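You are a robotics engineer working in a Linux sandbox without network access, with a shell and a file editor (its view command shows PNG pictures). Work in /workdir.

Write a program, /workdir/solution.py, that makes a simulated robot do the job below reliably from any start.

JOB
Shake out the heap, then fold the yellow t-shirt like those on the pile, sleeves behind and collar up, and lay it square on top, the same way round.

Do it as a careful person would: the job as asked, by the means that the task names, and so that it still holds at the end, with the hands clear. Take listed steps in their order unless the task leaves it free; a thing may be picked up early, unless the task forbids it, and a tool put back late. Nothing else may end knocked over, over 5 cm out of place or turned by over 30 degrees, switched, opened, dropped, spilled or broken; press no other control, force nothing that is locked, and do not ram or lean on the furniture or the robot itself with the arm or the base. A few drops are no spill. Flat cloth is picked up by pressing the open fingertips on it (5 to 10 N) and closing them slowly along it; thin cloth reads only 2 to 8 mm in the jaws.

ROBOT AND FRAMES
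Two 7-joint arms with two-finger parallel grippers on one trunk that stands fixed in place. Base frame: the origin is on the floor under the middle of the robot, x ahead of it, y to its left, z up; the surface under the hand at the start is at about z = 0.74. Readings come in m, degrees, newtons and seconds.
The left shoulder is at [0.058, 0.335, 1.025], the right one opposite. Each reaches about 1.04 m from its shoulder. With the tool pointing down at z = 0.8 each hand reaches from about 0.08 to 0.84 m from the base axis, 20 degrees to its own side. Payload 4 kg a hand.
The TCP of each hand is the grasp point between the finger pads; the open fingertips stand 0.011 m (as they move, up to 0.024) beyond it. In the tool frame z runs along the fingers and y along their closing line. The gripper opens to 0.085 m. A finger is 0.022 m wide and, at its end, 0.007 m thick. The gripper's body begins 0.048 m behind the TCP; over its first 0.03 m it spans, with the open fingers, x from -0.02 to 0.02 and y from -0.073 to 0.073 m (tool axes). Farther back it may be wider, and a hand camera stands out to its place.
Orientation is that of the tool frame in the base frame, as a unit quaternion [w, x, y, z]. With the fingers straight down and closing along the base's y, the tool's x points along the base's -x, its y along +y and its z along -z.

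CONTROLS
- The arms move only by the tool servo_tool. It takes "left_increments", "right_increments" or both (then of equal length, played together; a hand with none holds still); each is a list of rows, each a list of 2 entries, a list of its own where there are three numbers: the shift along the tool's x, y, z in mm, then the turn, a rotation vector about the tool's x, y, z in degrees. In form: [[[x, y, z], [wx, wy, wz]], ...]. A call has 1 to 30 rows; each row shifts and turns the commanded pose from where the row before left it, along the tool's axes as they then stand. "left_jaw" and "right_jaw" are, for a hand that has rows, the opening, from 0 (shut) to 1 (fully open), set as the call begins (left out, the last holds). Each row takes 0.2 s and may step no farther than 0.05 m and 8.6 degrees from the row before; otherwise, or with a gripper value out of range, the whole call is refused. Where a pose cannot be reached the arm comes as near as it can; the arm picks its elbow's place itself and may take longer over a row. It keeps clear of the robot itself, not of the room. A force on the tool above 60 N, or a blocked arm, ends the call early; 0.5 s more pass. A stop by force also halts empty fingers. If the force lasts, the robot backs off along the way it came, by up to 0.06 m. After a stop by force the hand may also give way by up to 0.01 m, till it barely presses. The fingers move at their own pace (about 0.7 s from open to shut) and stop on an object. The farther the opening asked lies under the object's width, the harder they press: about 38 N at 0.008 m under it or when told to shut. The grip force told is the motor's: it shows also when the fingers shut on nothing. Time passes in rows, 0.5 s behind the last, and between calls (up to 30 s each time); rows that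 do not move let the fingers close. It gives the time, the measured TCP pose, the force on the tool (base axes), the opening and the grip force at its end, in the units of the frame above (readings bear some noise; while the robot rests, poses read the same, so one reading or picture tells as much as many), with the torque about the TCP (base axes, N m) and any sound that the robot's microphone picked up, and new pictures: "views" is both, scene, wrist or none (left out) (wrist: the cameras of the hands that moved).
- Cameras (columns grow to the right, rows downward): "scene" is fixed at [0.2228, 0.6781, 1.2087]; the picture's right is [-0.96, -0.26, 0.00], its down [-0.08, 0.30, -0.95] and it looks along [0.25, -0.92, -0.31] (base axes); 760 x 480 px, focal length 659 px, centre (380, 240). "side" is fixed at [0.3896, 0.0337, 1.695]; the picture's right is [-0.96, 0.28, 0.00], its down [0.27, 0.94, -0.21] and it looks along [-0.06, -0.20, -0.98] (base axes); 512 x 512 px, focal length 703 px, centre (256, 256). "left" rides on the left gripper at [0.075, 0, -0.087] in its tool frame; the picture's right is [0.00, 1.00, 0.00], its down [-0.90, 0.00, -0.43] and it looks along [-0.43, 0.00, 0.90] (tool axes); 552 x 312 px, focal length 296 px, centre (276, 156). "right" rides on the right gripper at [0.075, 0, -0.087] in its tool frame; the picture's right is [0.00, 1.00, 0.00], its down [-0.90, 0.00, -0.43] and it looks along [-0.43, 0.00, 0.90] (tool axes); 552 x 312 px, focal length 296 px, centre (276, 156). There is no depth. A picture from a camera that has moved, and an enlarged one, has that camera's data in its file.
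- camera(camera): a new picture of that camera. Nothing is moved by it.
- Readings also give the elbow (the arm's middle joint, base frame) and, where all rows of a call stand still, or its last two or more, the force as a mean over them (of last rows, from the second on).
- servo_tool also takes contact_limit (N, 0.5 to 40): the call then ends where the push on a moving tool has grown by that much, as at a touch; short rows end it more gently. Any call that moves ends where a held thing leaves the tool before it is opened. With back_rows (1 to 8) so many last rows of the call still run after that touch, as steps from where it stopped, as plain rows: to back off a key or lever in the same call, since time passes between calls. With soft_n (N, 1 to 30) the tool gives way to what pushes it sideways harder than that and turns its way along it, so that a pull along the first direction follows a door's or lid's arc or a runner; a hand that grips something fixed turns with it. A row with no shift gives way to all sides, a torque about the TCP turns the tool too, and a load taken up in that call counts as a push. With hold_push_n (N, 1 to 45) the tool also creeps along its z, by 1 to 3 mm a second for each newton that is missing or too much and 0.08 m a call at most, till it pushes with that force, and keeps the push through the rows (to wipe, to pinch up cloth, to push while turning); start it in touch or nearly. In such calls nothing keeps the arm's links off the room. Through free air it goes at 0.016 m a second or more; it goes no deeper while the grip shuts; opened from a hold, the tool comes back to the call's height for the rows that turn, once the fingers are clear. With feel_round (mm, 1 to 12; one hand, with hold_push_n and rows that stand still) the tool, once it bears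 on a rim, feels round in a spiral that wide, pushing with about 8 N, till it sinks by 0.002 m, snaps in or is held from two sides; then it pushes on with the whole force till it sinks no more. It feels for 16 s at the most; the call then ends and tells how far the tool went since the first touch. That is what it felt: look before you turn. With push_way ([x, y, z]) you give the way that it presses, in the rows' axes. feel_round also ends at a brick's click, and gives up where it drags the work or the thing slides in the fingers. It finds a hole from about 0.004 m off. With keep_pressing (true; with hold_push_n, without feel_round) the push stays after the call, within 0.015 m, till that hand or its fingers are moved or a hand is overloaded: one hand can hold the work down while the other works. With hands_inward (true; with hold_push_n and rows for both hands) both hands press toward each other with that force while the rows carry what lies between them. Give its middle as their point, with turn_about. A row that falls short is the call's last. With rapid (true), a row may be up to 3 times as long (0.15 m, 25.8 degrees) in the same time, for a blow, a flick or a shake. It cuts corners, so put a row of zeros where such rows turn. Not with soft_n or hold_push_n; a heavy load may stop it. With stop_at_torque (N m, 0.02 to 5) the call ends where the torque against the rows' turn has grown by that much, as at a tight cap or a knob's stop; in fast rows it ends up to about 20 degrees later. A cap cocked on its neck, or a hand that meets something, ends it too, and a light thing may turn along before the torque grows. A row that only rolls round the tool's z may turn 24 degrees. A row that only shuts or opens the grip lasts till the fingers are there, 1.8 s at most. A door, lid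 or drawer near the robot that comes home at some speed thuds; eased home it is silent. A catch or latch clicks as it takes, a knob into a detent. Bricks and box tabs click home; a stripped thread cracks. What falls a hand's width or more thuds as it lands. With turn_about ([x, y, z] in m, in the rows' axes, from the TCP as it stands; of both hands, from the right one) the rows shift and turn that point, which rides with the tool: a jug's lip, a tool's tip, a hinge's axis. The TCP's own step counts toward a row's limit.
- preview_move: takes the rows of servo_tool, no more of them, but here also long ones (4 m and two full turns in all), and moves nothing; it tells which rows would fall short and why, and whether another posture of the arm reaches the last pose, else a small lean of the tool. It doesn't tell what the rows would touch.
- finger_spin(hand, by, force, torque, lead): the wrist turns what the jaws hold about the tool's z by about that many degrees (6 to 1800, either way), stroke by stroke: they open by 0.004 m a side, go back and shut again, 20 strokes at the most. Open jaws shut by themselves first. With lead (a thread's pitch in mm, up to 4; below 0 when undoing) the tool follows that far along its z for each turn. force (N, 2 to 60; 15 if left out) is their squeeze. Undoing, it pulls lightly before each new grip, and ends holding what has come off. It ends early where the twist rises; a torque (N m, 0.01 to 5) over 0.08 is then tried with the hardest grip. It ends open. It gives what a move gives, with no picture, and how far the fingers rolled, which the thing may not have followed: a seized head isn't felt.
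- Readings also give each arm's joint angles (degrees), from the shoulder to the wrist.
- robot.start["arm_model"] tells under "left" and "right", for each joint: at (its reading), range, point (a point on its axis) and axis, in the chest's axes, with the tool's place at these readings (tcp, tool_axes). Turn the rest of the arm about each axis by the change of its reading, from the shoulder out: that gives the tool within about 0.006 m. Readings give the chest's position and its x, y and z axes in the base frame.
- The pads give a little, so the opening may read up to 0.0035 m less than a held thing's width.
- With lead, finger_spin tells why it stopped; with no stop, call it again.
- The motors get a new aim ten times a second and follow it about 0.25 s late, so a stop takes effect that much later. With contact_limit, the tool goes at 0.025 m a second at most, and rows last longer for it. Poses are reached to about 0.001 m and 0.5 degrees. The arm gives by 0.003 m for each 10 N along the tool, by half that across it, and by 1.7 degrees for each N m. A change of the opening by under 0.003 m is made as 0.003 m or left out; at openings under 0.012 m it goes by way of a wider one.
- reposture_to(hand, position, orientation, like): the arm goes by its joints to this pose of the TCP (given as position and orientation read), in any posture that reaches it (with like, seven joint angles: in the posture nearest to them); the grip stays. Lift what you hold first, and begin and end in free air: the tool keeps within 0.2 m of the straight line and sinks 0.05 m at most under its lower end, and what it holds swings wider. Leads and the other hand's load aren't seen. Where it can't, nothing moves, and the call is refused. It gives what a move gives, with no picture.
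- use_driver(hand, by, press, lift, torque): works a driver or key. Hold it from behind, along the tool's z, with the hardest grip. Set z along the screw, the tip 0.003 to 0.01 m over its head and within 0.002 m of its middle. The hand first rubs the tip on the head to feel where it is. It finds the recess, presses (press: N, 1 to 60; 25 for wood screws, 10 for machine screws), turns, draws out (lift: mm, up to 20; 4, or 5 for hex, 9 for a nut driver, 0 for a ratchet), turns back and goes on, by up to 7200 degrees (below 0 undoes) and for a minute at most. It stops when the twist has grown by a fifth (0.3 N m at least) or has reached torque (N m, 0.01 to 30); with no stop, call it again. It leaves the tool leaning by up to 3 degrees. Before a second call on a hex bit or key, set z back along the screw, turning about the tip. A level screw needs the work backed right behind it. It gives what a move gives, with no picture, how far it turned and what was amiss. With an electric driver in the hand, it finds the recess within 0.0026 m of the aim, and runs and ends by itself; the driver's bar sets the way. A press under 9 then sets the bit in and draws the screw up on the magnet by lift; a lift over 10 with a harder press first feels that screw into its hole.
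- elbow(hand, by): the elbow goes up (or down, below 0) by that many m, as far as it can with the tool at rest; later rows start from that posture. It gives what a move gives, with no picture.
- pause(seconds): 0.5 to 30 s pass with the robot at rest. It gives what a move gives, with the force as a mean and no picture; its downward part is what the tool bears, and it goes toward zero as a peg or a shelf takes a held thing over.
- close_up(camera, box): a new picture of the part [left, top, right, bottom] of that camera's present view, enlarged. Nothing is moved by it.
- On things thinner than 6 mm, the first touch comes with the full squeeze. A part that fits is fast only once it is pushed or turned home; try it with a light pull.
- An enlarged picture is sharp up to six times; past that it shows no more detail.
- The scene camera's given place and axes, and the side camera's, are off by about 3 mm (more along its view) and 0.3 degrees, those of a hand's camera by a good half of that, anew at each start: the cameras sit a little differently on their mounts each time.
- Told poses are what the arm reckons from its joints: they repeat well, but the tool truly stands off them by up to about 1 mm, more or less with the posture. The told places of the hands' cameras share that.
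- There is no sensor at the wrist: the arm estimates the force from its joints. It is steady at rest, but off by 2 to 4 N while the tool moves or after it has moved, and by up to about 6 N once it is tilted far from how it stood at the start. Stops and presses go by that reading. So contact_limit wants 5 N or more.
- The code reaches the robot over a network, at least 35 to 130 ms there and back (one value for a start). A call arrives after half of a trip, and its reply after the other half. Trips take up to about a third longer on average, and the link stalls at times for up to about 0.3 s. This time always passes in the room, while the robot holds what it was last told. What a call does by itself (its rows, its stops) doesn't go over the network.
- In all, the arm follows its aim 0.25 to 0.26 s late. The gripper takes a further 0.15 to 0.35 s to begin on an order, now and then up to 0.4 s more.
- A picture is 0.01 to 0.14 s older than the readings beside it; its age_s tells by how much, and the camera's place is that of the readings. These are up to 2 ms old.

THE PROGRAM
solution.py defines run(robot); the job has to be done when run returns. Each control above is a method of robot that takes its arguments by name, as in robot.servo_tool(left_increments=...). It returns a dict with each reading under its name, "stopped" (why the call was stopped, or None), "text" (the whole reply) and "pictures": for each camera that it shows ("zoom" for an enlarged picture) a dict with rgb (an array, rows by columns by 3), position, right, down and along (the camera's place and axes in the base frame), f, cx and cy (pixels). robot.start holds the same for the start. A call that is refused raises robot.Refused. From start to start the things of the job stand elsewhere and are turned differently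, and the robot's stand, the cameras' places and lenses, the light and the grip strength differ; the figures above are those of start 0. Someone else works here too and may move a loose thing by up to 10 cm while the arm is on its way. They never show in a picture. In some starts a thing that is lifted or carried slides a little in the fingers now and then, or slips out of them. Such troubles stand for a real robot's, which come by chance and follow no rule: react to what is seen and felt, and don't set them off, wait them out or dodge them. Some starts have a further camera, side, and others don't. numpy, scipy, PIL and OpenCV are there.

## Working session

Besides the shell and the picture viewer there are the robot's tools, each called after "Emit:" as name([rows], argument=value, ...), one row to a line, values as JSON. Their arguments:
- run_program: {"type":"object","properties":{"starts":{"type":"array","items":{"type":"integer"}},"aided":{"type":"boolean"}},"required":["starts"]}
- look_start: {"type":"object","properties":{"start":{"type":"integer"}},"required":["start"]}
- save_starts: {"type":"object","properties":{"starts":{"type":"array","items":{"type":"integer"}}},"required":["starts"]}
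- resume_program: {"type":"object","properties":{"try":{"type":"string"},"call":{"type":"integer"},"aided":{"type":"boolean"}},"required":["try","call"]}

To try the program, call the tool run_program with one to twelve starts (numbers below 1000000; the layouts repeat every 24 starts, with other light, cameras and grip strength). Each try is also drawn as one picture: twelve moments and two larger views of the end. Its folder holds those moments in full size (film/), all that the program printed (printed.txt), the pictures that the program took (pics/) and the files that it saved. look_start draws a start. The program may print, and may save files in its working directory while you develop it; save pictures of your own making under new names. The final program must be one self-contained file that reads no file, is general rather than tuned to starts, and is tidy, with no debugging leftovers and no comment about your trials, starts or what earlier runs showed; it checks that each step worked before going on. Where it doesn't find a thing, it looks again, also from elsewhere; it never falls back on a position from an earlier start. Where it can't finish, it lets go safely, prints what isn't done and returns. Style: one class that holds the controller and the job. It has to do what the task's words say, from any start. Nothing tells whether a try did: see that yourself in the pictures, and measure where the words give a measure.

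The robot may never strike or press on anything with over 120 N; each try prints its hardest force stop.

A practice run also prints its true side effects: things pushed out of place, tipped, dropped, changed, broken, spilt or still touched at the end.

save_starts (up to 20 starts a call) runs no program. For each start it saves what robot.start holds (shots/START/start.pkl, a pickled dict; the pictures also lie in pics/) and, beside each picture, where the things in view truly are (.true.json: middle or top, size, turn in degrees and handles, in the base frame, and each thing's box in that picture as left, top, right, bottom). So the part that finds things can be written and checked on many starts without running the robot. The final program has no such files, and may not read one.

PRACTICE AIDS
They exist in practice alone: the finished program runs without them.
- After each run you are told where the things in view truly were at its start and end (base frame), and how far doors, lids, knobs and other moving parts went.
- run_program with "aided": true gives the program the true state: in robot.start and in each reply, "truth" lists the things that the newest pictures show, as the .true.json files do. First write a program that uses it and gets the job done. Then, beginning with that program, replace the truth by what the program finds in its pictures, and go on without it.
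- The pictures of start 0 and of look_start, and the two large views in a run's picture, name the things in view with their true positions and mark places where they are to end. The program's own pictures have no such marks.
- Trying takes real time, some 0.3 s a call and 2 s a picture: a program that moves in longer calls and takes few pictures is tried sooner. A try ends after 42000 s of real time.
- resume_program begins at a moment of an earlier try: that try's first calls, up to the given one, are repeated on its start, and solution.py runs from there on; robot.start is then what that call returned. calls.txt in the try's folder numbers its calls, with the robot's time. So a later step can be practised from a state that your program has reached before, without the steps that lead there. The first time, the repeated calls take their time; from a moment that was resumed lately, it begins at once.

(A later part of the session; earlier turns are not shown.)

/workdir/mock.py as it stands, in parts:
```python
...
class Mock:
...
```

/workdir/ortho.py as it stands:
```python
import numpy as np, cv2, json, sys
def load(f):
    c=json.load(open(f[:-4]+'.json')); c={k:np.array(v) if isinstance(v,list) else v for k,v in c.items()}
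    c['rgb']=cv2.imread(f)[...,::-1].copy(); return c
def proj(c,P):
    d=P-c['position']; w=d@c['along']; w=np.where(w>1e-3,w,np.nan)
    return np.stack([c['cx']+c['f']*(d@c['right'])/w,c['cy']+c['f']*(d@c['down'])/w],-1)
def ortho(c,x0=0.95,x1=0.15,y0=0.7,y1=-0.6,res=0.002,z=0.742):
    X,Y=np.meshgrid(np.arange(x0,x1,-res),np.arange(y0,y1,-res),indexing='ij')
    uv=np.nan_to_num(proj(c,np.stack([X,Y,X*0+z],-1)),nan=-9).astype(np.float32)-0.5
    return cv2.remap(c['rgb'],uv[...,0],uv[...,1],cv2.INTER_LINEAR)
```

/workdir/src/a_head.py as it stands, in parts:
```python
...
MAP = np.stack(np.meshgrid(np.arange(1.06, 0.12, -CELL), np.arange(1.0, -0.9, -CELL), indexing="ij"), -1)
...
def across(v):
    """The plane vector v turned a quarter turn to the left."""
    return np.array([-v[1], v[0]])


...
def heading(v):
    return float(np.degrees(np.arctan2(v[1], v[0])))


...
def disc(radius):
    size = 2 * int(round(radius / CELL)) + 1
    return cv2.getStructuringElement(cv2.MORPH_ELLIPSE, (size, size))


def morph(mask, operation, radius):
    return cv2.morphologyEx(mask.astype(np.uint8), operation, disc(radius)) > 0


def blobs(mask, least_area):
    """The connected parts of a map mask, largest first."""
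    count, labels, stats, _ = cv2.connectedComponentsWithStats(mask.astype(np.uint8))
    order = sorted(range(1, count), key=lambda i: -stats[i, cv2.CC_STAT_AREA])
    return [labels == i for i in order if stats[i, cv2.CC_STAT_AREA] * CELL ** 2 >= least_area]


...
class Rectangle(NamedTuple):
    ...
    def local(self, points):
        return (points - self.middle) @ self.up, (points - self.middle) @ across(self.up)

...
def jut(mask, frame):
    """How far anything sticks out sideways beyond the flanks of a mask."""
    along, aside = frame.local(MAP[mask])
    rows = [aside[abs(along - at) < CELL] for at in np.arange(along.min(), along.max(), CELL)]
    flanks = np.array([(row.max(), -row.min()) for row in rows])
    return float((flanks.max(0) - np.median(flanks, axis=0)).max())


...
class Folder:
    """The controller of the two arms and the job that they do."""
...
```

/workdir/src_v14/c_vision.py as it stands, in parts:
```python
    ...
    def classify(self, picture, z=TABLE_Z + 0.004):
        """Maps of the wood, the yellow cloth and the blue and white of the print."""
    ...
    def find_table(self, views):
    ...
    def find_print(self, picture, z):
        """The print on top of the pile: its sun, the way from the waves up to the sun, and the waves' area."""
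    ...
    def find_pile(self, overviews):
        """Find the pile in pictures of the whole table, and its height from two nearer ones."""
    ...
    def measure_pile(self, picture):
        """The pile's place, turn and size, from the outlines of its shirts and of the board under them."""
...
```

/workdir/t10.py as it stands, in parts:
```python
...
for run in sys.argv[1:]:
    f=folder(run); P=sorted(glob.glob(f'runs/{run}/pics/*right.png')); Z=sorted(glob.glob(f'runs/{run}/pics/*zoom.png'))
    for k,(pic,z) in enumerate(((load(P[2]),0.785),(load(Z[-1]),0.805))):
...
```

```bash
cd /workdir && sed -n 850,1266p solution.py
```

```text
                if self.pile.outside(point) > 0.035 and self.near + 0.005 < point[0] < self.far - 0.06]

    @staticmethod
    def follow(frame, before, after, kept):
        """Where a frame on the shirt has gone, judged by the part of its old outline that was left alone."""
        gap = (ndimage.distance_transform_edt(~after) - ndimage.distance_transform_edt(after) + 1) * CELL
        rim = outline(before)
        along, aside = frame.local(rim[kept(*frame.local(rim))])

        def moved(change):
            return frame._replace(middle=frame.middle + change[:2], up=direction(heading(frame.up) + 300 * change[2]))

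        def misfit(change):
            return np.r_[sample(gap, moved(change).point(along[:, None], aside[:, None])), change]

        def slopes(change):
            return np.array([misfit(change + step) - misfit(change - step) for step in 0.001 * np.eye(3)]).T / 0.002

        fit = optimize.least_squares(misfit, np.zeros(3), slopes, loss="soft_l1", f_scale=0.002, x_scale=0.01)
        if np.median(abs(fit.fun)) > 0.005:
            raise Setback("the shirt has lost its shape")
        return moved(fit.x)

    # ------------------------------------------------------------------ shaking out

    def choose_places(self):
        """Choose the sideways middle of the free room, and the handiest places in it to lay the shirt for folding."""
        pile = self.pile.corners()[:, 1]
        rooms = (pile.max() + 0.275, self.left_end - 0.26), (self.right_end + 0.26, pile.min() - 0.275)
        low, high = max(rooms, key=lambda room: room[1] - room[0])
        self.work_y = float(np.clip(0.0, low, high)) if low < high else (low + high) / 2

        hem, neck, half = -SHIRT_LENGTH / 2, SHIRT_LENGTH / 2, SHIRT_WIDTH / 2
        flank = [*np.linspace((hem, half), (0.03, half), 5), (0.03, 0.19), (neck - 0.07, 0.2), (neck, 0.06), (neck + 0.02, 0.05)]
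        rim = np.array([(along, side * aside) for along, aside in flank for side in (1, -1)])
        both, sides = np.array([[1, 1], [1, -1]]), np.array([[hem + 0.018, half - 0.013], [neck - ARMHOLE, half + 0.015]])
        moves = [       # weight; prices of being out of reach and of an awkward pinch; points, goals and closing way in the shirt's axes
            (0.3, 100, 0, both * (hem, half - 0.015), both * (hem, half - 0.015), (0, 1)),
            *((1, 5, 1, sides * side, sides * side * (1, 0.4), (0, 1)) for side in both),
            (0.5, 5, 1, both * (neck - 0.04, 0.068), both * (hem + 0.12, 0.068), (1, 0))]

        def cost(place):
            points = place.points(rim)
            gaps = np.r_[points.min(0) - (self.near + 0.02, self.right_end + 0.02), (self.far - 0.08, self.left_end - 0.02) - points.max(0),
                         self.pile.outside(points).min() - 0.055]
            efforts = [weight * least_effort(place.points(grips)) for weight, _, _, grips, *_ in moves]
            return 1000 * np.maximum(-gaps, 0).sum() + 15 * max(0.025 - gaps[-1], 0) + sum(efforts)

        def handicap(place, price, stance_price, grips, goals, closing):
            closing = place.point(*closing) - place.middle
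            plan = self.share_out(place.points(grips), closing, place.points(goals))
            if not plan:
                return price
            stances = [self.level_stance(*grip, closing) for grip in plan.points.items()]
            awkwardness = sum(abs(line - heading(closing)) / 30 + (np.linalg.norm(tilt) / MOST_LEAN) ** 4 for line, tilt in stances)
            return min(price, stance_price * awkwardness)

        offers = []
        for turn in range(135, 226, 5):
            places = [Rectangle(np.array([self.near + x, self.work_y + y]), direction(turn), SHIRT_LENGTH, SHIRT_WIDTH)
                      for x in np.arange(0.225, 0.29, 0.015) for y in np.arange(-0.1, 0.11, 0.02)]
            prices = [(cost(place) + sum(handicap(place, *move[1:]) for move in moves), place) for place in sorted(places, key=cost)[:8]]
            offers.append(min(prices, key=lambda offer: offer[0]))
        offers.sort(key=lambda offer: offer[0])
        self.flat_places = [place for price, place in offers if price < offers[0][0] + 3]

    @staticmethod
    def pair(middle, turn, span):
        """Two points for the hands, their line turned so far from lying crosswise."""
        return {hand: middle + SIDE[hand] * span / 2 * direction(90 + turn) for hand in HANDS}

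    def swing(self, points, middle, turn, heights):
        """A course that carries two points to another middle and turn without changing their span."""
        start, first, span = (points[LEFT] + points[RIGHT]) / 2, bearing(points), distance(*points.values())
        return [(self.pair(start + (middle - start) * share, first + (turn - first) * share, span), np.interp(share, (0, 1), heights))
                for share in np.linspace(0, 1, 2 + int(abs(turn - first) / 25))]

    def spread(self, view, corners, closing, goals, start, hang):
        """Lift the shirt by two corners, draw it taut, shake it and trail it out from start until the corners lie at their goals.

        Returns whether the arms could.
        """
        plan = self.share_out(corners, closing, goals)
        if not plan:
            return False
        points = self.pinch(plan, SPREAD_BITE, MAP[view["shirt"]].mean(0))
        turn, end = bearing(plan.goals), np.mean(goals, axis=0)
        way, shaking, high = unit(end - start), np.array([min(self.near + 0.28, 0.6), self.work_y]), hang + 0.13
        self.lead(self.swing(points, shaking, turn, (0.17, high)), 0.07)
        span = self.stretch(max(distance(*goals), distance(*corners)))
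        self.lead([(self.pair(shaking, turn, span), high)])
        self.shake()
        self.lead([(self.pair(start, turn, span), hang + 0.03), (self.pair(end - 0.09 * way, turn, span), 0.07)], 0.06)
        self.lead([(self.pair(end - 0.03 * way, turn, span), 0.025), (self.pair(end, turn, span), 0.01)], 0.03)
        self.let_go()
        return True

    @staticmethod
    def shows_front(view):
        return area(view["blue"]) > 0.0025

    def has_room(self, place):
        """Whether the shirt fits on the table beside the pile in a place."""
        rim = place._replace(width=place.width + 0.06).corners()
        rim = np.concatenate(np.linspace(rim, np.roll(rim, 1, axis=0), 8))
        return self.pile.outside(rim).min() > 0.04 and self.right_end < rim[:, 1].min() and rim[:, 1].max() < self.left_end

    def spread_by_hem(self, view, corners):
        """Take the hem's left and right corners and lay the shirt on its front in a place for folding.

        Where that is too far a turn, it is laid crosswise. Returns whether the arms could.
        """
        corners = corners[::-1] if self.shows_front(view) else corners
        crosswise = [Rectangle(np.array([self.near + 0.24, self.work_y + y]), direction(turn), SHIRT_LENGTH, SHIRT_WIDTH)
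                     for turn in (-100, 100, -85, 85) for y in np.sign(turn) * np.arange(0, 0.25, 0.06)]
        for place in [*self.flat_places, *filter(self.has_room, crosswise)]:
            goals = [place.point(-place.length / 2, side * (place.width - 0.035) / 2) for side in (1, -1)]
            if self.spread(view, corners, corners[0] - corners[1], goals, place.point(place.length / 2 + 0.04, 0), place.length - 0.01):
                return True
        return False

    def spread_by_corners(self, view, shirt, trailed):
        """Take the sleeves, or else two corners that lie far apart; of a shirt just trailed out, one of those that hung lowest.

        Returns whether the arms could.
        """
        def merit(pair):
            ends = np.array([point + CORNER_INSET * way for point, way, _ in pair])
            return distance(*ends) + pair[0][2] + pair[1][2] + trailed * (2 * ends[:, 0].max() + self.chance.uniform(0, 0.04))

        pairs = sorted(itertools.combinations(self.free_corners(view), 2), key=merit, reverse=True)
        pairs = [(first[0], second[0]) for first, second in pairs if distance(first[0], second[0]) > 0.12][:6]
        if shirt:
            upper = view["shirt"] & (shirt.local(MAP)[0] > 0)
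            pairs.insert(0, [tip(upper, unit(side * across(shirt.up) + 0.3 * shirt.up), 0.03) for side in (1, -1)])
        goals = list(self.pair(np.array([self.near + 0.065, self.work_y]), 0, SLEEVE_SPAN + 0.02).values())
        start = np.array([min(self.far - 0.08, 0.86), self.work_y])
        for pair in pairs:
            first, second = sorted(pair, key=lambda point: -point[1])
            if any(self.spread(view, corners, across(first - second), goals, start, 0.3) for corners in ((first, second), (second, first))):
                return True
        return False

    def toss(self, point, way, middle, floor=0.0):
        """Pinch the shirt with one hand along a plane vector, lift it, shake it and trail it out across the free room.

        Returns whether an arm could.
        """
        side = -1.0 if point[1] > middle[1] else 1.0
        start, end = (np.array([self.near + 0.22, self.work_y + side * y]) for y in (-0.2, 0.22))
        plan = self.share_out([point], way, [end])
        if not plan:
            return False
        (hand, point), = self.pinch(plan, SPREAD_BITE, middle, floor + 0.004 + 0.25 * floor).items()
        self.travel({OTHER[hand]: [self.park_pose(OTHER[hand], self.work_y - 0.2 * SIDE[hand])]}, 0.1)
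        self.lead([({hand: point}, 0.2 + 3 * floor), ({hand: (start + end) / 2}, 0.56)], 0.07)
        self.shake()
        self.lead([({hand: start}, 0.5), ({hand: end - [0, 0.04 * side]}, 0.08)], 0.06)
        self.lead([({hand: end}, 0.012)])
        self.let_go()
        return True

    def toss_off_table(self, view):
        """Toss the shirt by one of its outermost corners, or else by its middle or by what lies on the pile."""
        middle = MAP[view["shirt"]].mean(0)
        corners = sorted(self.free_corners(view), key=lambda corner: -distance(corner[0], middle))[:3]
        grips = [corners[i][:2] for i in self.chance.permutation(len(corners))]
        if self.pile.outside(middle) > 0.06:
            grips += [(middle, direction(0)), (middle, direction(90))]
        if not any(self.toss(*grip, middle) for grip in grips):
            if self.pile.outside(MAP[view["shirt"]]).min() > 0.06:
                raise Setback("the shirt is out of reach")
            self.toss_off_pile()

    def toss_off_pile(self):
        """Toss a shirt that lies on the pile: by the edge that it hangs over, or else by its middle."""
        view = self.classify(self.picture_over(self.pile.middle), self.pile_top - 0.02)
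        beyond = self.pile.outside(MAP)
        spills = blobs(morph(view["yellow"], cv2.MORPH_OPEN, 0.004) & self.on_table & (beyond > 0.025) & (beyond < 0.1), 0.002)
        inner = np.array([self.pile.length, self.pile.width]) / 2 - 0.02
        inside = MAP[spills[0]].mean(0) if spills else self.pile.point(-0.05, 0)
        point = self.pile.point(*np.clip(self.pile.local(inside), -inner, inner)) if spills else self.pile.point(0.02, 0)
        if not any(self.toss(point, way, inside, self.pile_top - TABLE_Z) for way in (self.pile.up, across(self.pile.up))):
            raise Setback("the shirt is out of reach")

    def lies_ready(self, view, shirt):
        """Whether the shirt lies on its front in a place for folding, with body, shoulders and collar spread out to their full size."""
        in_place = any(shirt.up @ place.up > 0.95 and distance(shirt.middle, place.middle) < 0.06 for place in self.flat_places)
        if self.shows_front(view) or not in_place:
            return False
        along, aside = shirt.local(outline(view["shirt"]))
        below_top = shirt.length / 2 - along
        flanks, shoulders = aside[(along > 0.025 - shirt.length / 2) & (below_top > 0.2)], aside[abs(below_top - 0.06) < 0.004]
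        tips_along, tips_aside = shirt.local(self.find_collar(view, shirt))
        return (abs(shirt.length - SHIRT_LENGTH) < 0.022 and abs(abs(flanks) - shirt.width / 2).max() < 0.02
                and min(shoulders.max(), -shoulders.min()) > 0.115 and tips_along.min() > shirt.length / 2 - 0.015
                and abs(tips_aside.mean()) < 0.025 and abs(np.ptp(tips_aside) - COLLAR_WIDTH) < 0.025)

    def centred(self, view, shirt):
        """The rectangle of a shirt that lies spread out, set on its line from mid-hem to mid-collar."""
        hem = shirt.point(-shirt.length / 2, 0)
        up = unit(self.find_collar(view, shirt).mean(0) - hem)
        shirt = shirt._replace(middle=hem + up * shirt.length / 2, up=up)
        along, aside = shirt.local(MAP[view["shirt"]])
        return shirt._replace(middle=shirt.point(0, aside[abs(along) < 0.02].mean() / 2))

    def shake_out(self):
        """Shake the shirt and spread it, by its sleeves and then by its hem, until it lies ready. Returns its view and its rectangle."""
        trailed, by_hem = False, 0
        for spreads in itertools.count():
            view = self.look()
            shirt = self.find_hem(view)
            if shirt and self.lies_ready(view, shirt):
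                return view, self.centred(view, shirt)
            if spreads == MOST_SPREADS:
                raise Setback("the shirt does not come to lie flat")
            if not shirt:
                hem = trailed and self.find_stitched_edge(view)
            elif by_hem == 0 or by_hem < 3 and shirt.length > SHIRT_LENGTH - 0.03:
                hem = hem_grips(view["shirt"], shirt)
            else:
                hem = None
            try:
                if hem and self.spread_by_hem(view, hem):
                    trailed, by_hem = False, by_hem + 1
                    continue
                trailed, by_hem = self.spread_by_corners(view, shirt, trailed), 0
                if not trailed:
                    self.toss_off_table(view)
            except Setback as setback:
                print("Shaking out anew:", setback)
                trailed, by_hem = False, 0
                self.put_down()

    # ------------------------------------------------------------------ folding

    def turn_over(self, choices, crease, way, bite, heights, stroke=0.0, draw=0.0, tuck=0.0, most_lean=90):
        """Pinch the cloth, draw it so far back and lay it along a way over the crease that crosses this way in a given point.

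        Of the choices, each a list of one or two points, the first that the arms can take on is pinched.
        One hand alone creases the cloth farther in by tuck.
        """
        def goal(point, hands):
            beyond = (crease - point) @ way + tuck * (hands == 1)
            return point + way * (max(2 * beyond - bite / 2, beyond + bite / 2) - draw)

        for points in choices:
            plan = self.share_out(points, way, [goal(point, len(points)) + stroke * way for point in points])
            if plan and (len(points) == 1 or max(map(np.linalg.norm, plan.tilts.values())) < most_lean):
                break
        else:
            raise Setback("the fold is out of reach")
        held = self.pinch(plan, bite, np.mean(list(plan.goals.values()), axis=0) + 0.1 * way, heights[0])
        starts = {hand: point - draw * way for hand, point in held.items()}
        ends = {hand: goal(point, len(held)) + 0.002 * unit(point - np.mean(list(held.values()), axis=0)) for hand, point in held.items()}
        if draw:
            self.lead([(held, 0.045), (starts, 0.045)], 0.025)
        self.swing_over(starts, ends, heights)
        self.let_go(stroke * way, 0.018 if stroke else bite)

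    def swing_over(self, starts, ends, heights):
        """Lead the hands through half a circle, from the first of two heights to the second."""
        radius = {hand: distance(starts[hand], ends[hand]) / 2 for hand in starts}
        self.lead([({hand: starts[hand] + (ends[hand] - starts[hand]) * (1 - np.cos(np.pi * share)) / 2 for hand in starts},
                    {hand: np.interp(share, (0, 1), heights) + 0.95 * radius[hand] * np.sin(np.pi * share) for hand in starts})
                   for share in np.linspace(0, 1, 7 + int(max(radius.values()) / 0.025))[1:]])

    def fold_side(self, view, shirt, side):
        """Fold one side onto the back by the sleeve and the hem's corner, then whatever still sticks out beyond the pile's width."""
        half = self.pile.width / 2
        crease = np.array([(shirt.length / 2 - ARMHOLE, side * (half + ARMHOLE_ALLOWANCE)),
                           (0.018 - shirt.length / 2, side * (half + HEM_ALLOWANCE))])
        for folds in itertools.count():
            outward = side * across(shirt.up)
            if ((MAP[view["shirt"]] - shirt.middle) @ outward).max() < half + MOST_EXCESS:
                return view, shirt
            if folds == 4:
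                raise Setback("a side does not stay folded")
            points = [point for point in side_grips(view["shirt"], shirt, side) if (point - shirt.middle) @ outward > half + MOST_EXCESS]
            points = points or [tip(view["shirt"], outward, 0.006) - outward * (SIDE_BITE / 2 - 0.002)]
            high, low = shirt.points(crease)
            try:
                self.turn_over([points, points[:1]], high, -side * across(unit(high - low)), SIDE_BITE, (0.004, 0.012),
                               stroke=SIDE_STROKE, tuck=LONE_TUCK, most_lean=MOST_LEAN)
            except Setback as setback:
                print("Looking at the side anew:", setback)
                self.let_go()
            before, view = view, self.look()
            shirt = self.follow(shirt, before["shirt"], view["shirt"], lambda along, aside: side * aside < 0.06)

    def best_draw(self, strip):
        """How far to draw a shirt with folded sides along by its shoulders, so that both of its ends are easy to reach."""
        def price(draw):
            shoulders, crease, hem = (strip.points(np.array([(draw + at, 0.08), (draw + at, -0.08)]))
                                      for at in (strip.length / 2 - 0.04, 0, 0.04 - strip.length / 2))
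            too_near = shoulders[:, 0].min() < 0.27 or crease[:, 0].min() < self.near + 0.05
            if too_near or self.pile.outside(np.r_[shoulders, crease]).min() < 0.08:
                return np.inf
            return 4 * draw + least_effort(shoulders) + 2 * least_effort(crease) + least_effort(hem)

        return min(np.arange(0, MOST_DRAW + 0.001, 0.02), key=price)

    def fold_in_half(self, view, shirt):
        """Lay the shoulders over onto the hem, so that the front comes on top; the crease slants to make up for the knit's skew."""
        strip = fit_rectangle(view["shirt"], shirt.up)
        if abs(strip.width - self.pile.width) > 0.03 or abs(strip.length - shirt.length) > 0.03:
            raise Setback("the sides are not folded to the pile's width")
        depth = SHOULDER_INSET + HALF_BITE / 2
        choices = strip.points(shoulder_grips(view["shirt"], strip, depth)), [strip.point(end_of(view["shirt"], strip, 0) - depth, 0)]
        crease, way = strip.point(strip.length * (0.5 - UPPER_SHARE), 0), unit(KNIT_SKEW * across(strip.up) - strip.up)
        self.turn_over(choices, crease, way, HALF_BITE, (0.008, 0.02), draw=self.best_draw(strip))
        return -strip.up

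    # ------------------------------------------------------------------ stacking

    def find_packet(self, up):
        """The folded shirt on the table, as a rectangle from its crease up; up is roughly the way to its collar."""
        view = self.look()
        packet = fit_rectangle(view["shirt"], up)
        if (area(view["blue"]) < 0.002 or packet.up @ up < 0.95 or abs(packet.length - self.pile.length) > 0.04
                or abs(packet.width - self.pile.width) > 0.035 or packet.outside(outline(view["shirt"])).max() > 0.035):
            raise Setback("the shirt is not folded like those on the pile")
        along, aside = packet.local(outline(view["shirt"]))
        edge = (abs(aside) < packet.width / 2 - 0.015) & (along < 0)
        slant, offset = np.polyfit(aside[edge], along[edge], 1)
        up = unit(packet.up - slant * across(packet.up))
        length = self.pile.length + 0.008
        packet = Rectangle(packet.point(offset, 0) + up * length / 2, up, length, packet.width)
        along, aside = packet.local(outline(view["shirt"]))
        flanks = [np.median(aside[(abs(along + 0.045) < 0.035) & (side * aside > 0)]) for side in (1, -1)]
        return packet._replace(middle=packet.point(0, np.mean(flanks)), width=np.ptp(flanks))

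    def carry(self, packet):
        """Lift the folded shirt by the ends of its crease, so that it hangs smooth, and lay it on the pile, collar first."""
        along, level = (CREASE_BITE - packet.length) / 2, self.pile_top - TABLE_Z
        grips = np.array([(along, side * (packet.width / 2 - CREASE_INSET)) for side in (1, -1)])
        plan = self.share_out(packet.points(grips), packet.up, self.pile.points(grips))
        if not plan:
            raise Setback("the pile is out of reach")
        points = self.pinch(plan, CREASE_BITE, packet.point(1, 0), 0.01, ALL_LAYERS)

        def over_pile(short):
            return {hand: self.pile.point(*packet.local(point + short * packet.up)) for hand, point in points.items()}

        hang = packet.length / 2 - along
        high, start = hang + level + 0.045, over_pile(hang + DRAG)
        lifted = {hand: point - along * packet.up for hand, point in points.items()}
        self.lead([(lifted, high)])
        self.lead(self.swing(lifted, np.mean(list(start.values()), axis=0), bearing(start), (high, high)))
        self.lead([(start, level + hang + 0.01), (over_pile(0.03), level + 0.055),
                   (over_pile(0), level + 0.032), (over_pile(0), level + 0.018)], 0.025)
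        self.let_go(opening=CREASE_BITE - 0.004)

    def lies_square(self, slack):
        """Whether the shirt on top of the pile is smooth and shows its print like the one below, with nothing hanging over."""
        picture = self.picture_over(self.pile.middle)
        try:
            sun, up, waves = self.find_print(picture, self.pile_top + 0.025)
        except Setback:
            return False
        pile_sun, pile_up, pile_waves = self.pile_print
        view = self.classify(picture, self.pile_top + 0.01)
        cloth = blobs(morph(view["yellow"], cv2.MORPH_OPEN, 0.002), 0)[0]
        along, aside = self.pile.local(MAP[cloth])
        same_way = up @ pile_up > np.cos(np.radians(10)) and waves > 0.7 * pile_waves
        centred = abs((sun - pile_sun) @ self.pile.up) < 0.025 and abs((sun - pile_sun) @ across(self.pile.up)) < 0.016 + slack
        same_size = np.ptp(along) < self.pile.length + 0.032 and np.ptp(aside) < self.pile.width + 0.028
        flush = self.pile.outside(MAP[cloth]).max() < 0.018 + slack and jut(cloth, self.pile) < 0.016 + slack
        return same_way and centred and same_size and flush and self.is_smooth(view, self.pile)

    def stack(self, up, slack):
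        """Lay the folded shirt on the pile; up is roughly the way to its collar."""
        self.look_at_pile()
        self.carry(self.find_packet(up))
        if not self.lies_square(slack):
            raise Setback("the shirt does not lie neatly on the pile")

    def clear_pile(self):
        """Take the shirt off the pile if it has come to lie there, and measure the pile anew if it is in full view."""
        try:
            self.look()
        except Setback:
            self.toss_off_pile()
        with contextlib.suppress(Setback):
            self.look_at_pile()
            self.choose_places()

    # ------------------------------------------------------------------ the job

    def work(self):
        self.survey()
        for attempt in range(1, ATTEMPTS + 1):
            try:
                if attempt > 1:
                    self.clear_pile()
                view, shirt = self.shake_out()
                for side in (1, -1):
                    view, shirt = self.fold_side(view, shirt, side)
                self.stack(self.fold_in_half(view, shirt), SLACK * np.clip(attempt - 2, 0, 2))
                return
            except (*MISHAPS, self.robot.Refused) as setback:
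                print(f"Attempt {attempt} did not come off:", setback)
                self.put_down()
            if self.reading["clock"] > PATIENCE:
                break
        raise GiveUp("the shirt does not lie neatly folded on the pile")


def run(robot):
    folder = Folder(robot)
    try:
        folder.work()
    except (GiveUp, *MISHAPS, robot.Refused) as reason:
        with contextlib.suppress(*MISHAPS, robot.Refused):
            folder.put_down()
        print("Not done:", reason)
```

View /workdir/runs/023_start3000/film.png

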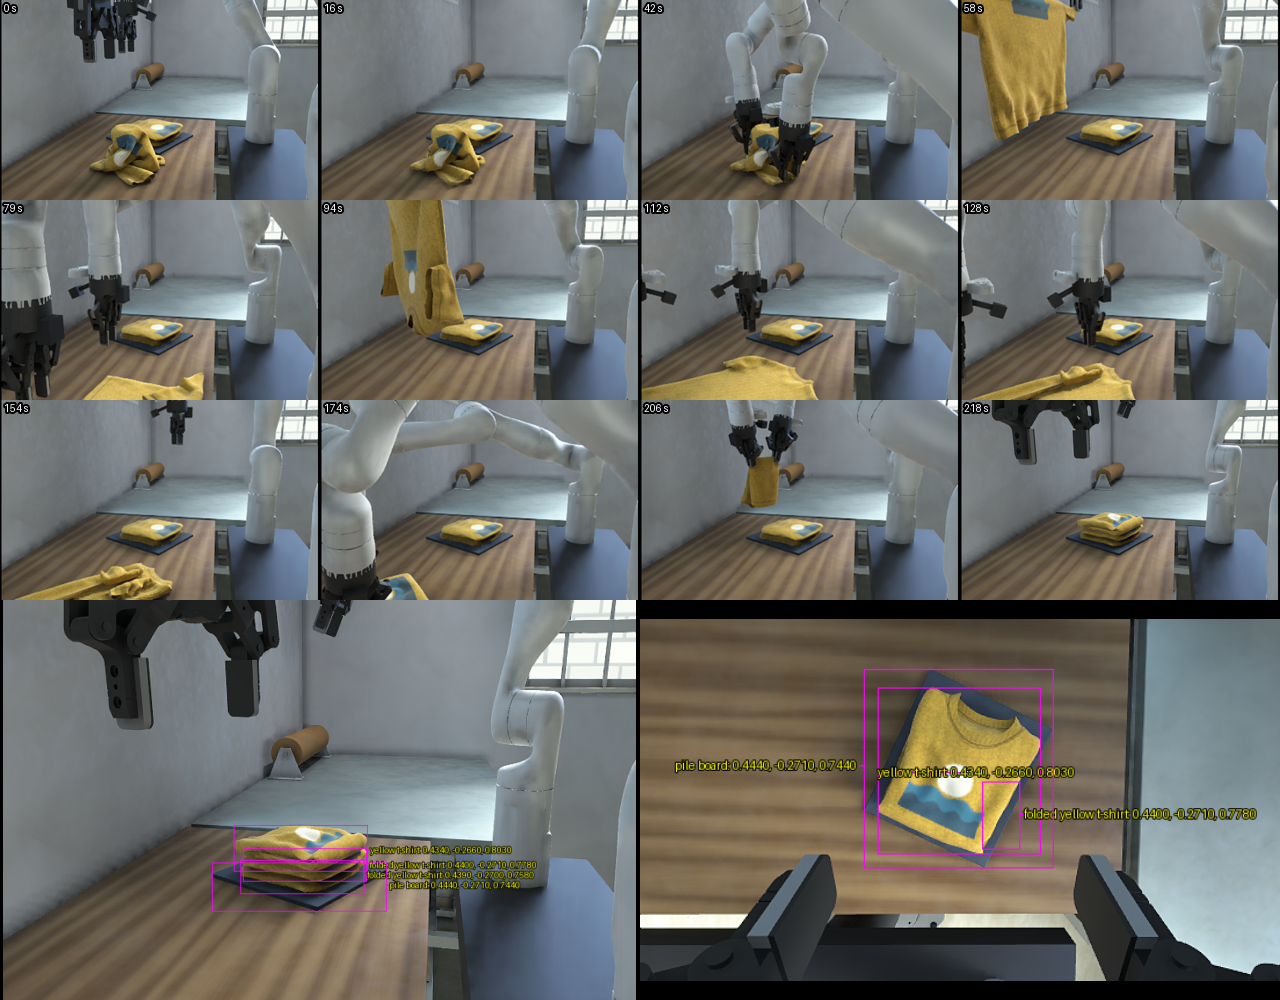

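```bash
cd /workdir && cat > ends.py <<'E'
import sys,glob,cv2,numpy as np
from PIL import Image
run=sys.argv[1]
ims=[]
for d in sorted(glob.glob(f'runs/{run}_start*')):
    im=cv2.imread(d+'/film.png')[600:1000,640:1280]
    im=im[20:380,100:540].copy()
    cv2.putText(im,d.split('start')[1],(5,20),0,0.7,(255,255,255),2)
    ims.append(im)
while len(ims)%4: ims.append(ims[0]*0)
cv2.imwrite(f'ends_{run}.png',np.vstack([np.hstack(ims[i:i+4]) for i in range(0,len(ims),4)]))
E
python ends.py 023; cat t20.py; cat t21.py; ls runs/023_start3004/pics | grep png | tr '\n' ' '; echo;  ls runs/023_start3014/pics | grep png | tr '\n' ' '
```

```text
import glob,re,numpy as np,solution as S,mock
from ortho import load
class Done(Exception): pass
def setup(d):
    l=[l for l in open(d+'/log.txt') if re.search(r'NOTE 0\.\d+ 0\.\d+ -',l)][0]; v=[float(x) for x in re.findall(r'-?\d+\.?\d*',l.split('NOTE')[1])]
    f=S.Folder(mock.Mock([])); f.near,f.far,f.right_end,f.left_end=v[:4]; f.pile=S.Rectangle(np.array(v[4:6]),S.direction(v[6]),v[7],v[8]); f.pile_top=v[9]; f.work_y=v[10]
    x,y=S.MAP[...,0],S.MAP[...,1]; f.on_table=(x>f.near)&(x<f.far)&(y>f.right_end)&(y<f.left_end)
    def pinch(plan,*a): print(d,{h:np.round(f.pile.local(p),3) for h,p in plan.points.items()},plan.tilts,a[2:]); raise Done
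    f.pinch=pinch; return f
for e in sorted(glob.glob('runs/022*/endpic*.npz')):
    f=setup(e.rsplit('/',1)[0]); z=dict(np.load(e)); f.picture_over=lambda p:z
    try: f.toss_off_pile()
    except Done: pass
f=setup('runs/022_start207')
for p in sorted(glob.glob('runs/022_start207/pics/1*_right.png'))[-3:]:
    z=load(p); f.picture_over=lambda p:z; print(p)
    try: f.measure_pile(z); print('measured',f.pile)
    except S.Setback as e: print(e)
    try: f.toss_off_pile()
    except Done: pass
import glob,re,numpy as np,solution as S
for e in sorted(glob.glob('runs/02[02]*/endpic*.npz')):
    z=dict(np.load(e)); P=z['pile']; f=S.Folder.__new__(S.Folder); f.pile=S.Rectangle(P[:2],P[2:4],P[4],P[5]); f.pile_top=P[6]; q=z['prnt']; f.pile_print=q[:2],q[2:4],q[4]; f.on_table=np.ones(S.MAP.shape[:2],bool); f.picture_over=lambda p:z
    print(e.split('/')[1],[bool(f.lies_square(s)) for s in (0,.003,.006)], round(1e3*S.jut(S.blobs(S.morph(f.classify(z,P[6]+.01)["yellow"],2,.002),0)[0],f.pile)))
000_left.png 000_right.png 000_scene.png 000_side.png 005_left.png 005_right.png 007_right.png 010_right.png 013_left.png 014_zoom.png 033_left.png 034_zoom.png 054_left.png 056_zoom.png 067_left.png 068_zoom.png 079_left.png 080_zoom.png 094_right.png 096_left.png 098_zoom.png 111_right.png 116_left.png 118_left.png 120_right.png 122_right.png 138_right.png 140_left.png 141_zoom.png 158_left.png 159_zoom.png 175_left.png 176_zoom.png 186_left.png 187_zoom.png 197_left.png 198_zoom.png 208_left.png 209_zoom.png 220_right.png 222_left.png 223_zoom.png 236_right.png 241_left.png 243_left.png 245_right.png 247_right.png 261_right.png 264_left.png 265_zoom.png 280_left.png 281_zoom.png 296_left.png 297_zoom.png 307_left.png 308_zoom.png 317_left.png 318_zoom.png 328_left.png 329_zoom.png 339_right.png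 341_left.png 342_zoom.png 358_right.png 363_left.png 365_left.png 367_right.png 369_right.png 383_right.png 385_left.png 386_zoom.png 401_left.png 402_zoom.png 417_left.png 418_zoom.png 433_left.png 434_zoom.png 449_left.png 450_zoom.png 465_left.png 466_zoom.png 482_left.png 483_zoom.png 497_left.png 498_zoom.png 513_left.png 514_zoom.png 
000_left.png 000_right.png 000_scene.png 000_side.png 005_left.png 005_right.png 007_right.png 010_right.png 013_left.png 014_zoom.png 033_left.png 034_zoom.png 056_left.png 057_zoom.png 073_left.png 074_zoom.png 092_left.png 093_zoom.png 113_left.png 114_zoom.png 130_left.png 132_zoom.png 150_left.png 151_zoom.png 167_left.png 169_zoom.png 173_left.png 174_zoom.png 176_right.png 179_left.png 180_zoom.png 197_left.png 198_zoom.png 212_left.png 214_zoom.png 229_left.png 230_zoom.png 245_left.png 246_zoom.png 262_left.png 263_zoom.png 278_left.png 279_zoom.png 294_left.png 295_zoom.png 310_left.png 311_zoom.png 315_left.png 316_zoom.png 318_right.png 321_left.png 322_zoom.png 337_left.png 338_zoom.png 353_left.png 354_zoom.png 369_left.png 370_zoom.png 386_left.png 388_zoom.png 402_left.png 403_zoom.png 421_left.png 422_zoom.png 437_left.png 438_zoom.png 454_left.png 455_zoom.png 459_left.png 460_zoom.png 462_right.png 464_left.png 465_zoom.png 481_left.png 482_zoom.png 
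```

View /workdir/ends_023.png

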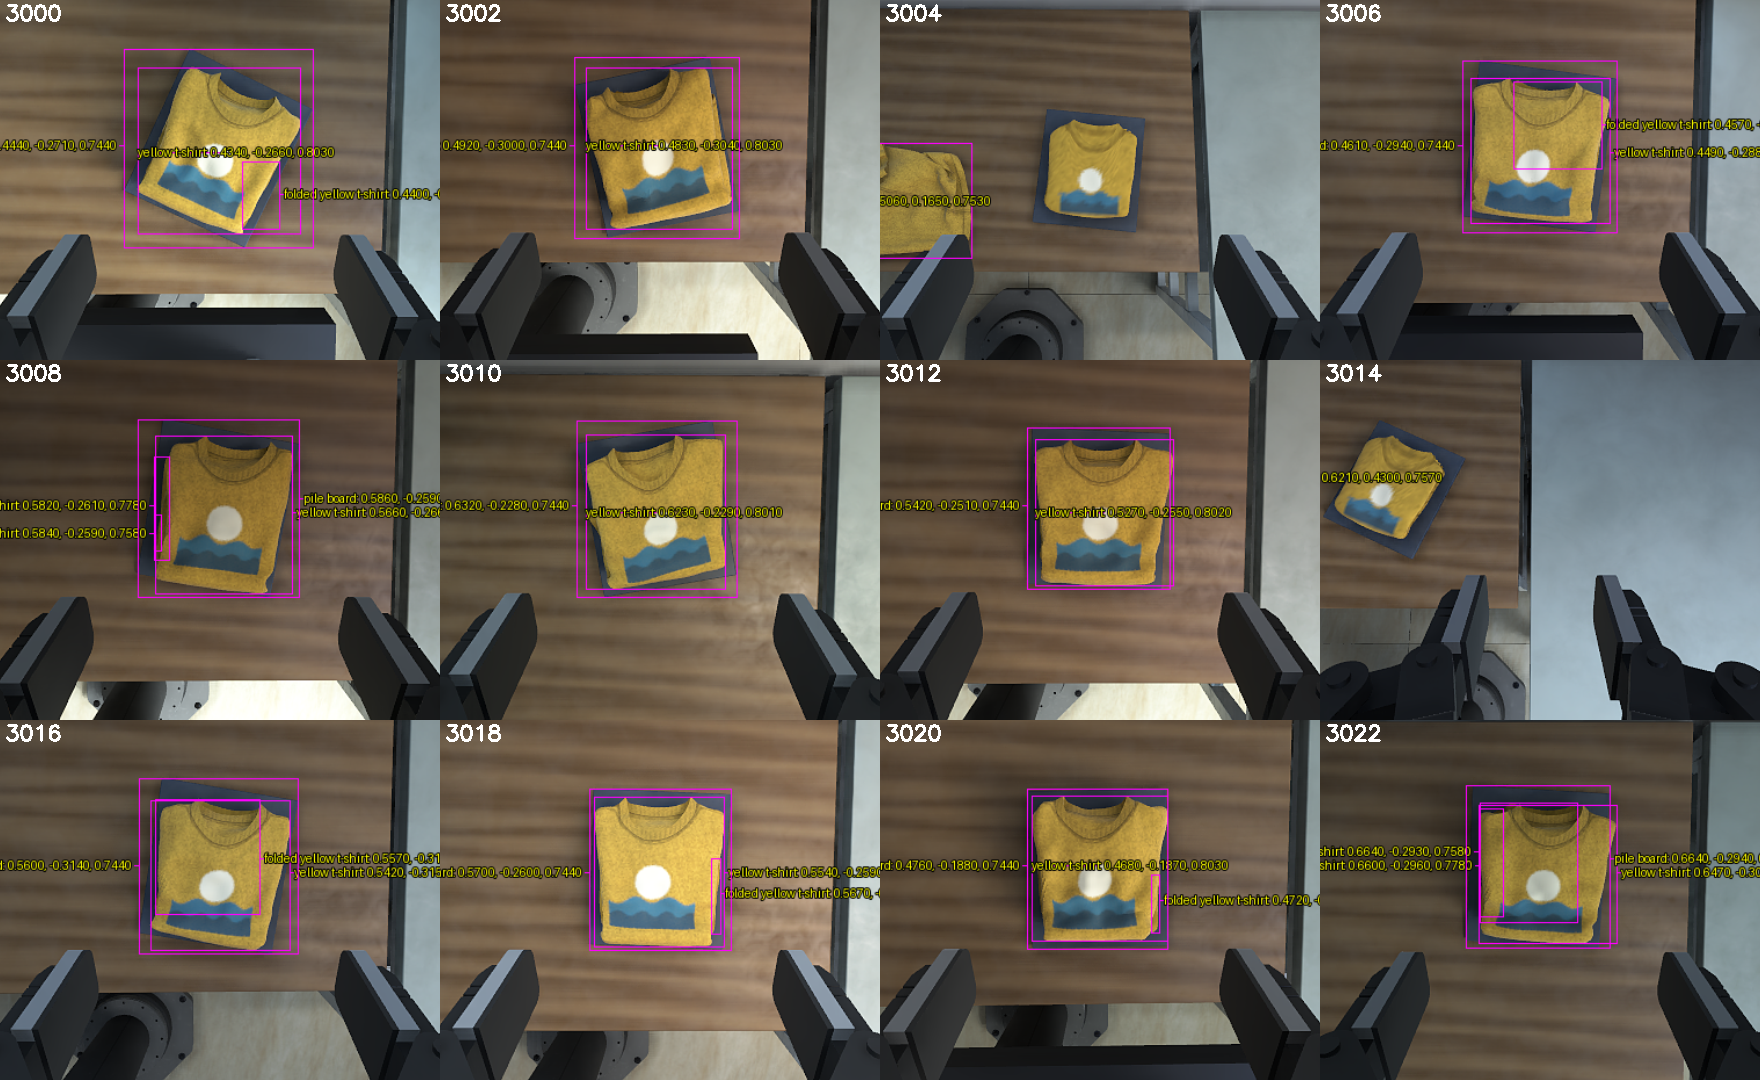

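```bash
cd /workdir && cat > sheet.py <<'E'
import sys,glob,cv2,numpy as np
# sheet.py dir out cols names...
d,out,cols=sys.argv[1],sys.argv[2],int(sys.argv[3])
names=sys.argv[4:]
if names==['zoom']: names=[p.split('/')[-1][:-4] for p in sorted(glob.glob(d+'/pics/*zoom.png'))]
W=1800//cols
ims=[]
for n in names:
    im=cv2.imread(f'{d}/pics/{n}.png'); im=cv2.resize(im,(W,W*312//552),interpolation=cv2.INTER_AREA if im.shape[1]>W else cv2.INTER_CUBIC)
    cv2.putText(im,n,(5,20),0,0.6,(255,255,255),2); ims.append(im)
while len(ims)%cols: ims.append(ims[0]*0)
cv2.imwrite(out,np.vstack([np.hstack(ims[i:i+cols]) for i in range(0,len(ims),cols)]))
E
python sheet.py runs/023_start3004 s3004a.png 2 094_right 111_right 236_right 358_right
python sheet.py runs/023_start3004 s3004b.png 5 zoom
python sheet.py runs/023_start3014 s3014b.png 5 zoom
cat > rej.py <<'E'
import sys,glob,re,numpy as np,cv2,solution as S,mock
from ortho import load
def setup(d):
    f=S.Folder(mock.Mock([]))
    pics=[load(d+'/pics/005_left.png'),load(d+'/pics/005_right.png')]
    f.find_table([f.classify(p) for p in pics])
    names=sorted(glob.glob(d+'/pics/007_*.png')+glob.glob(d+'/pics/010_*.png')+glob.glob(d+'/pics/009_*.png'))
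    q=[load(n) for n in names[:2]]
    f.picture_over=lambda p,h=None:q.pop(0)
    f.find_pile(pics)
    return f
def details(f,picture):
    sun, up, waves = f.find_print(picture, f.pile_top + 0.025)
    pile_sun, pile_up, pile_waves = f.pile_print
    view = f.classify(picture, f.pile_top + 0.01)
    cloth = S.blobs(S.morph(view["yellow"], cv2.MORPH_OPEN, 0.002), 0)[0]
    along, aside = f.pile.local(S.MAP[cloth])
    a,b=f.pile.local(S.MAP)
    chest = S.morph(view["yellow"], cv2.MORPH_ERODE, 0.006) & (a > 0.01) & (a < f.pile.length / 2) & (abs(b) < 0.06)
    sm=(cv2.morphologyEx(view["light"], cv2.MORPH_BLACKHAT, S.disc(0.012))[chest] > 0.25).mean()
    return dict(turn=round(S.heading(up)-S.heading(pile_up),1),waves=round(waves/pile_waves,2),sun_along=round(1e3*(sun-pile_sun)@f.pile.up),sun_aside=round(1e3*(sun-pile_sun)@S.across(f.pile.up)),
      dL=round(1e3*(np.ptp(along)-f.pile.length)),dW=round(1e3*(np.ptp(aside)-f.pile.width)),top=round(1e3*(along.max()-f.pile.length/2)),bot=round(1e3*(-along.min()-f.pile.length/2)),l=round(1e3*(aside.max()-f.pile.width/2)),r=round(1e3*(-aside.min()-f.pile.width/2)),jut=round(1e3*S.jut(cloth,f.pile)),smooth=round(sm,3))
if __name__=='__main__':
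    for d in sorted(glob.glob(f'runs/{sys.argv[1]}*')):
        f=setup(d)
        pics=sorted(glob.glob(d+'/pics/*.png'))
        # a pile picture followed by left+zoom followed by a pile picture
        for i in range(8,len(pics)-3):
            if 'zoom' in pics[i+2] and 'zoom' not in pics[i] and 'zoom' not in pics[i+3] and load(pics[i])['position'][2]<1.3 and load(pics[i+3])['position'][2]<1.3:
                try:
                    f.measure_pile(load(pics[i]))
                    print(d[5:],pics[i+3][-13:],'top %.3f %.3f x %.3f'%(f.pile_top,f.pile.length,f.pile.width),details(f,load(pics[i+3])))
                except Exception as e: print(d,pics[i+3],repr(e))
E
python rej.py 023 | sed 's/np.float64//g'
```

```text
023_start3000 115_right.png top 0.787 0.184 x 0.173 {'turn': -0.8, 'waves': 1.06, 'sun_along': 15, 'sun_aside': 1, 'dL': 12, 'dW': -1, 'top': 4, 'bot': 9, 'l': -1, 'r': -1, 'jut': 7, 'smooth': (0.003)}
023_start3002 113_right.png top 0.784 0.186 x 0.176 {'turn': 4.2, 'waves': 0.99, 'sun_along': 16, 'sun_aside': 7, 'dL': 10, 'dW': 5, 'top': 4, 'bot': 6, 'l': 4, 'r': 2, 'jut': 5, 'smooth': (0.056)}
023_start3004 111_right.png top 0.789 0.187 x 0.174 {'turn': 4.9, 'waves': 1.02, 'sun_along': 7, 'sun_aside': 18, 'dL': 13, 'dW': 10, 'top': 0, 'bot': 13, 'l': 14, 'r': -4, 'jut': 14, 'smooth': (0.004)}
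023_start3004 236_right.png top 0.789 0.185 x 0.174 {'turn': -5.3, 'waves': 1.03, 'sun_along': 6, 'sun_aside': 1, 'dL': 13, 'dW': 32, 'top': 2, 'bot': 11, 'l': 14, 'r': 18, 'jut': 12, 'smooth': (0.015)}
023_start3004 358_right.png top 0.789 0.187 x 0.173 {'turn': 6.0, 'waves': 1.11, 'sun_along': -2, 'sun_aside': 17, 'dL': 6, 'dW': 33, 'top': -6, 'bot': 11, 'l': 24, 'r': 9, 'jut': 18, 'smooth': (0.007)}
023_start3006 115_right.png top 0.785 0.187 x 0.174 {'turn': 1.5, 'waves': 1.05, 'sun_along': 4, 'sun_aside': 9, 'dL': 2, 'dW': 11, 'top': -3, 'bot': 5, 'l': 11, 'r': 0, 'jut': 12, 'smooth': (0.004)}
023_start3008 114_right.png top 0.791 0.186 x 0.174 {'turn': 0.4, 'waves': 1.05, 'sun_along': 11, 'sun_aside': -9, 'dL': 22, 'dW': -1, 'top': 6, 'bot': 17, 'l': -4, 'r': 3, 'jut': 6, 'smooth': (0.017)}
023_start3010 113_right.png top 0.787 0.186 x 0.174 {'turn': 4.6, 'waves': 1.07, 'sun_along': 4, 'sun_aside': 5, 'dL': 5, 'dW': 23, 'top': 0, 'bot': 5, 'l': 10, 'r': 13, 'jut': 14, 'smooth': (0.012)}
023_start3012 113_right.png top 0.785 0.187 x 0.173 {'turn': -0.1, 'waves': 1.02, 'sun_along': 9, 'sun_aside': 0, 'dL': 10, 'dW': 14, 'top': -2, 'bot': 11, 'l': 1, 'r': 12, 'jut': 11, 'smooth': (0.051)}
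023_start3016 110_right.png top 0.788 0.185 x 0.174 {'turn': 1.3, 'waves': 1.03, 'sun_along': 4, 'sun_aside': 2, 'dL': 10, 'dW': 1, 'top': -4, 'bot': 14, 'l': 0, 'r': 1, 'jut': 8, 'smooth': (0.002)}
023_start3018 113_right.png top 0.782 0.186 x 0.174 {'turn': 0.2, 'waves': 1.02, 'sun_along': 12, 'sun_aside': 12, 'dL': 16, 'dW': 3, 'top': 3, 'bot': 13, 'l': 5, 'r': -2, 'jut': 10, 'smooth': (0.01)}
023_start3020 116_right.png top 0.788 0.186 x 0.174 {'turn': -1.3, 'waves': 1.04, 'sun_along': 14, 'sun_aside': 10, 'dL': 8, 'dW': 6, 'top': 3, 'bot': 5, 'l': 1, 'r': 6, 'jut': 13, 'smooth': (0.007)}
023_start3022 114_right.png top 0.781 0.186 x 0.174 {'turn': -1.4, 'waves': 1.04, 'sun_along': 5, 'sun_aside': -6, 'dL': 2, 'dW': 12, 'top': -8, 'bot': 10, 'l': -5, 'r': 17, 'jut': 12, 'smooth': (0.041)}
```

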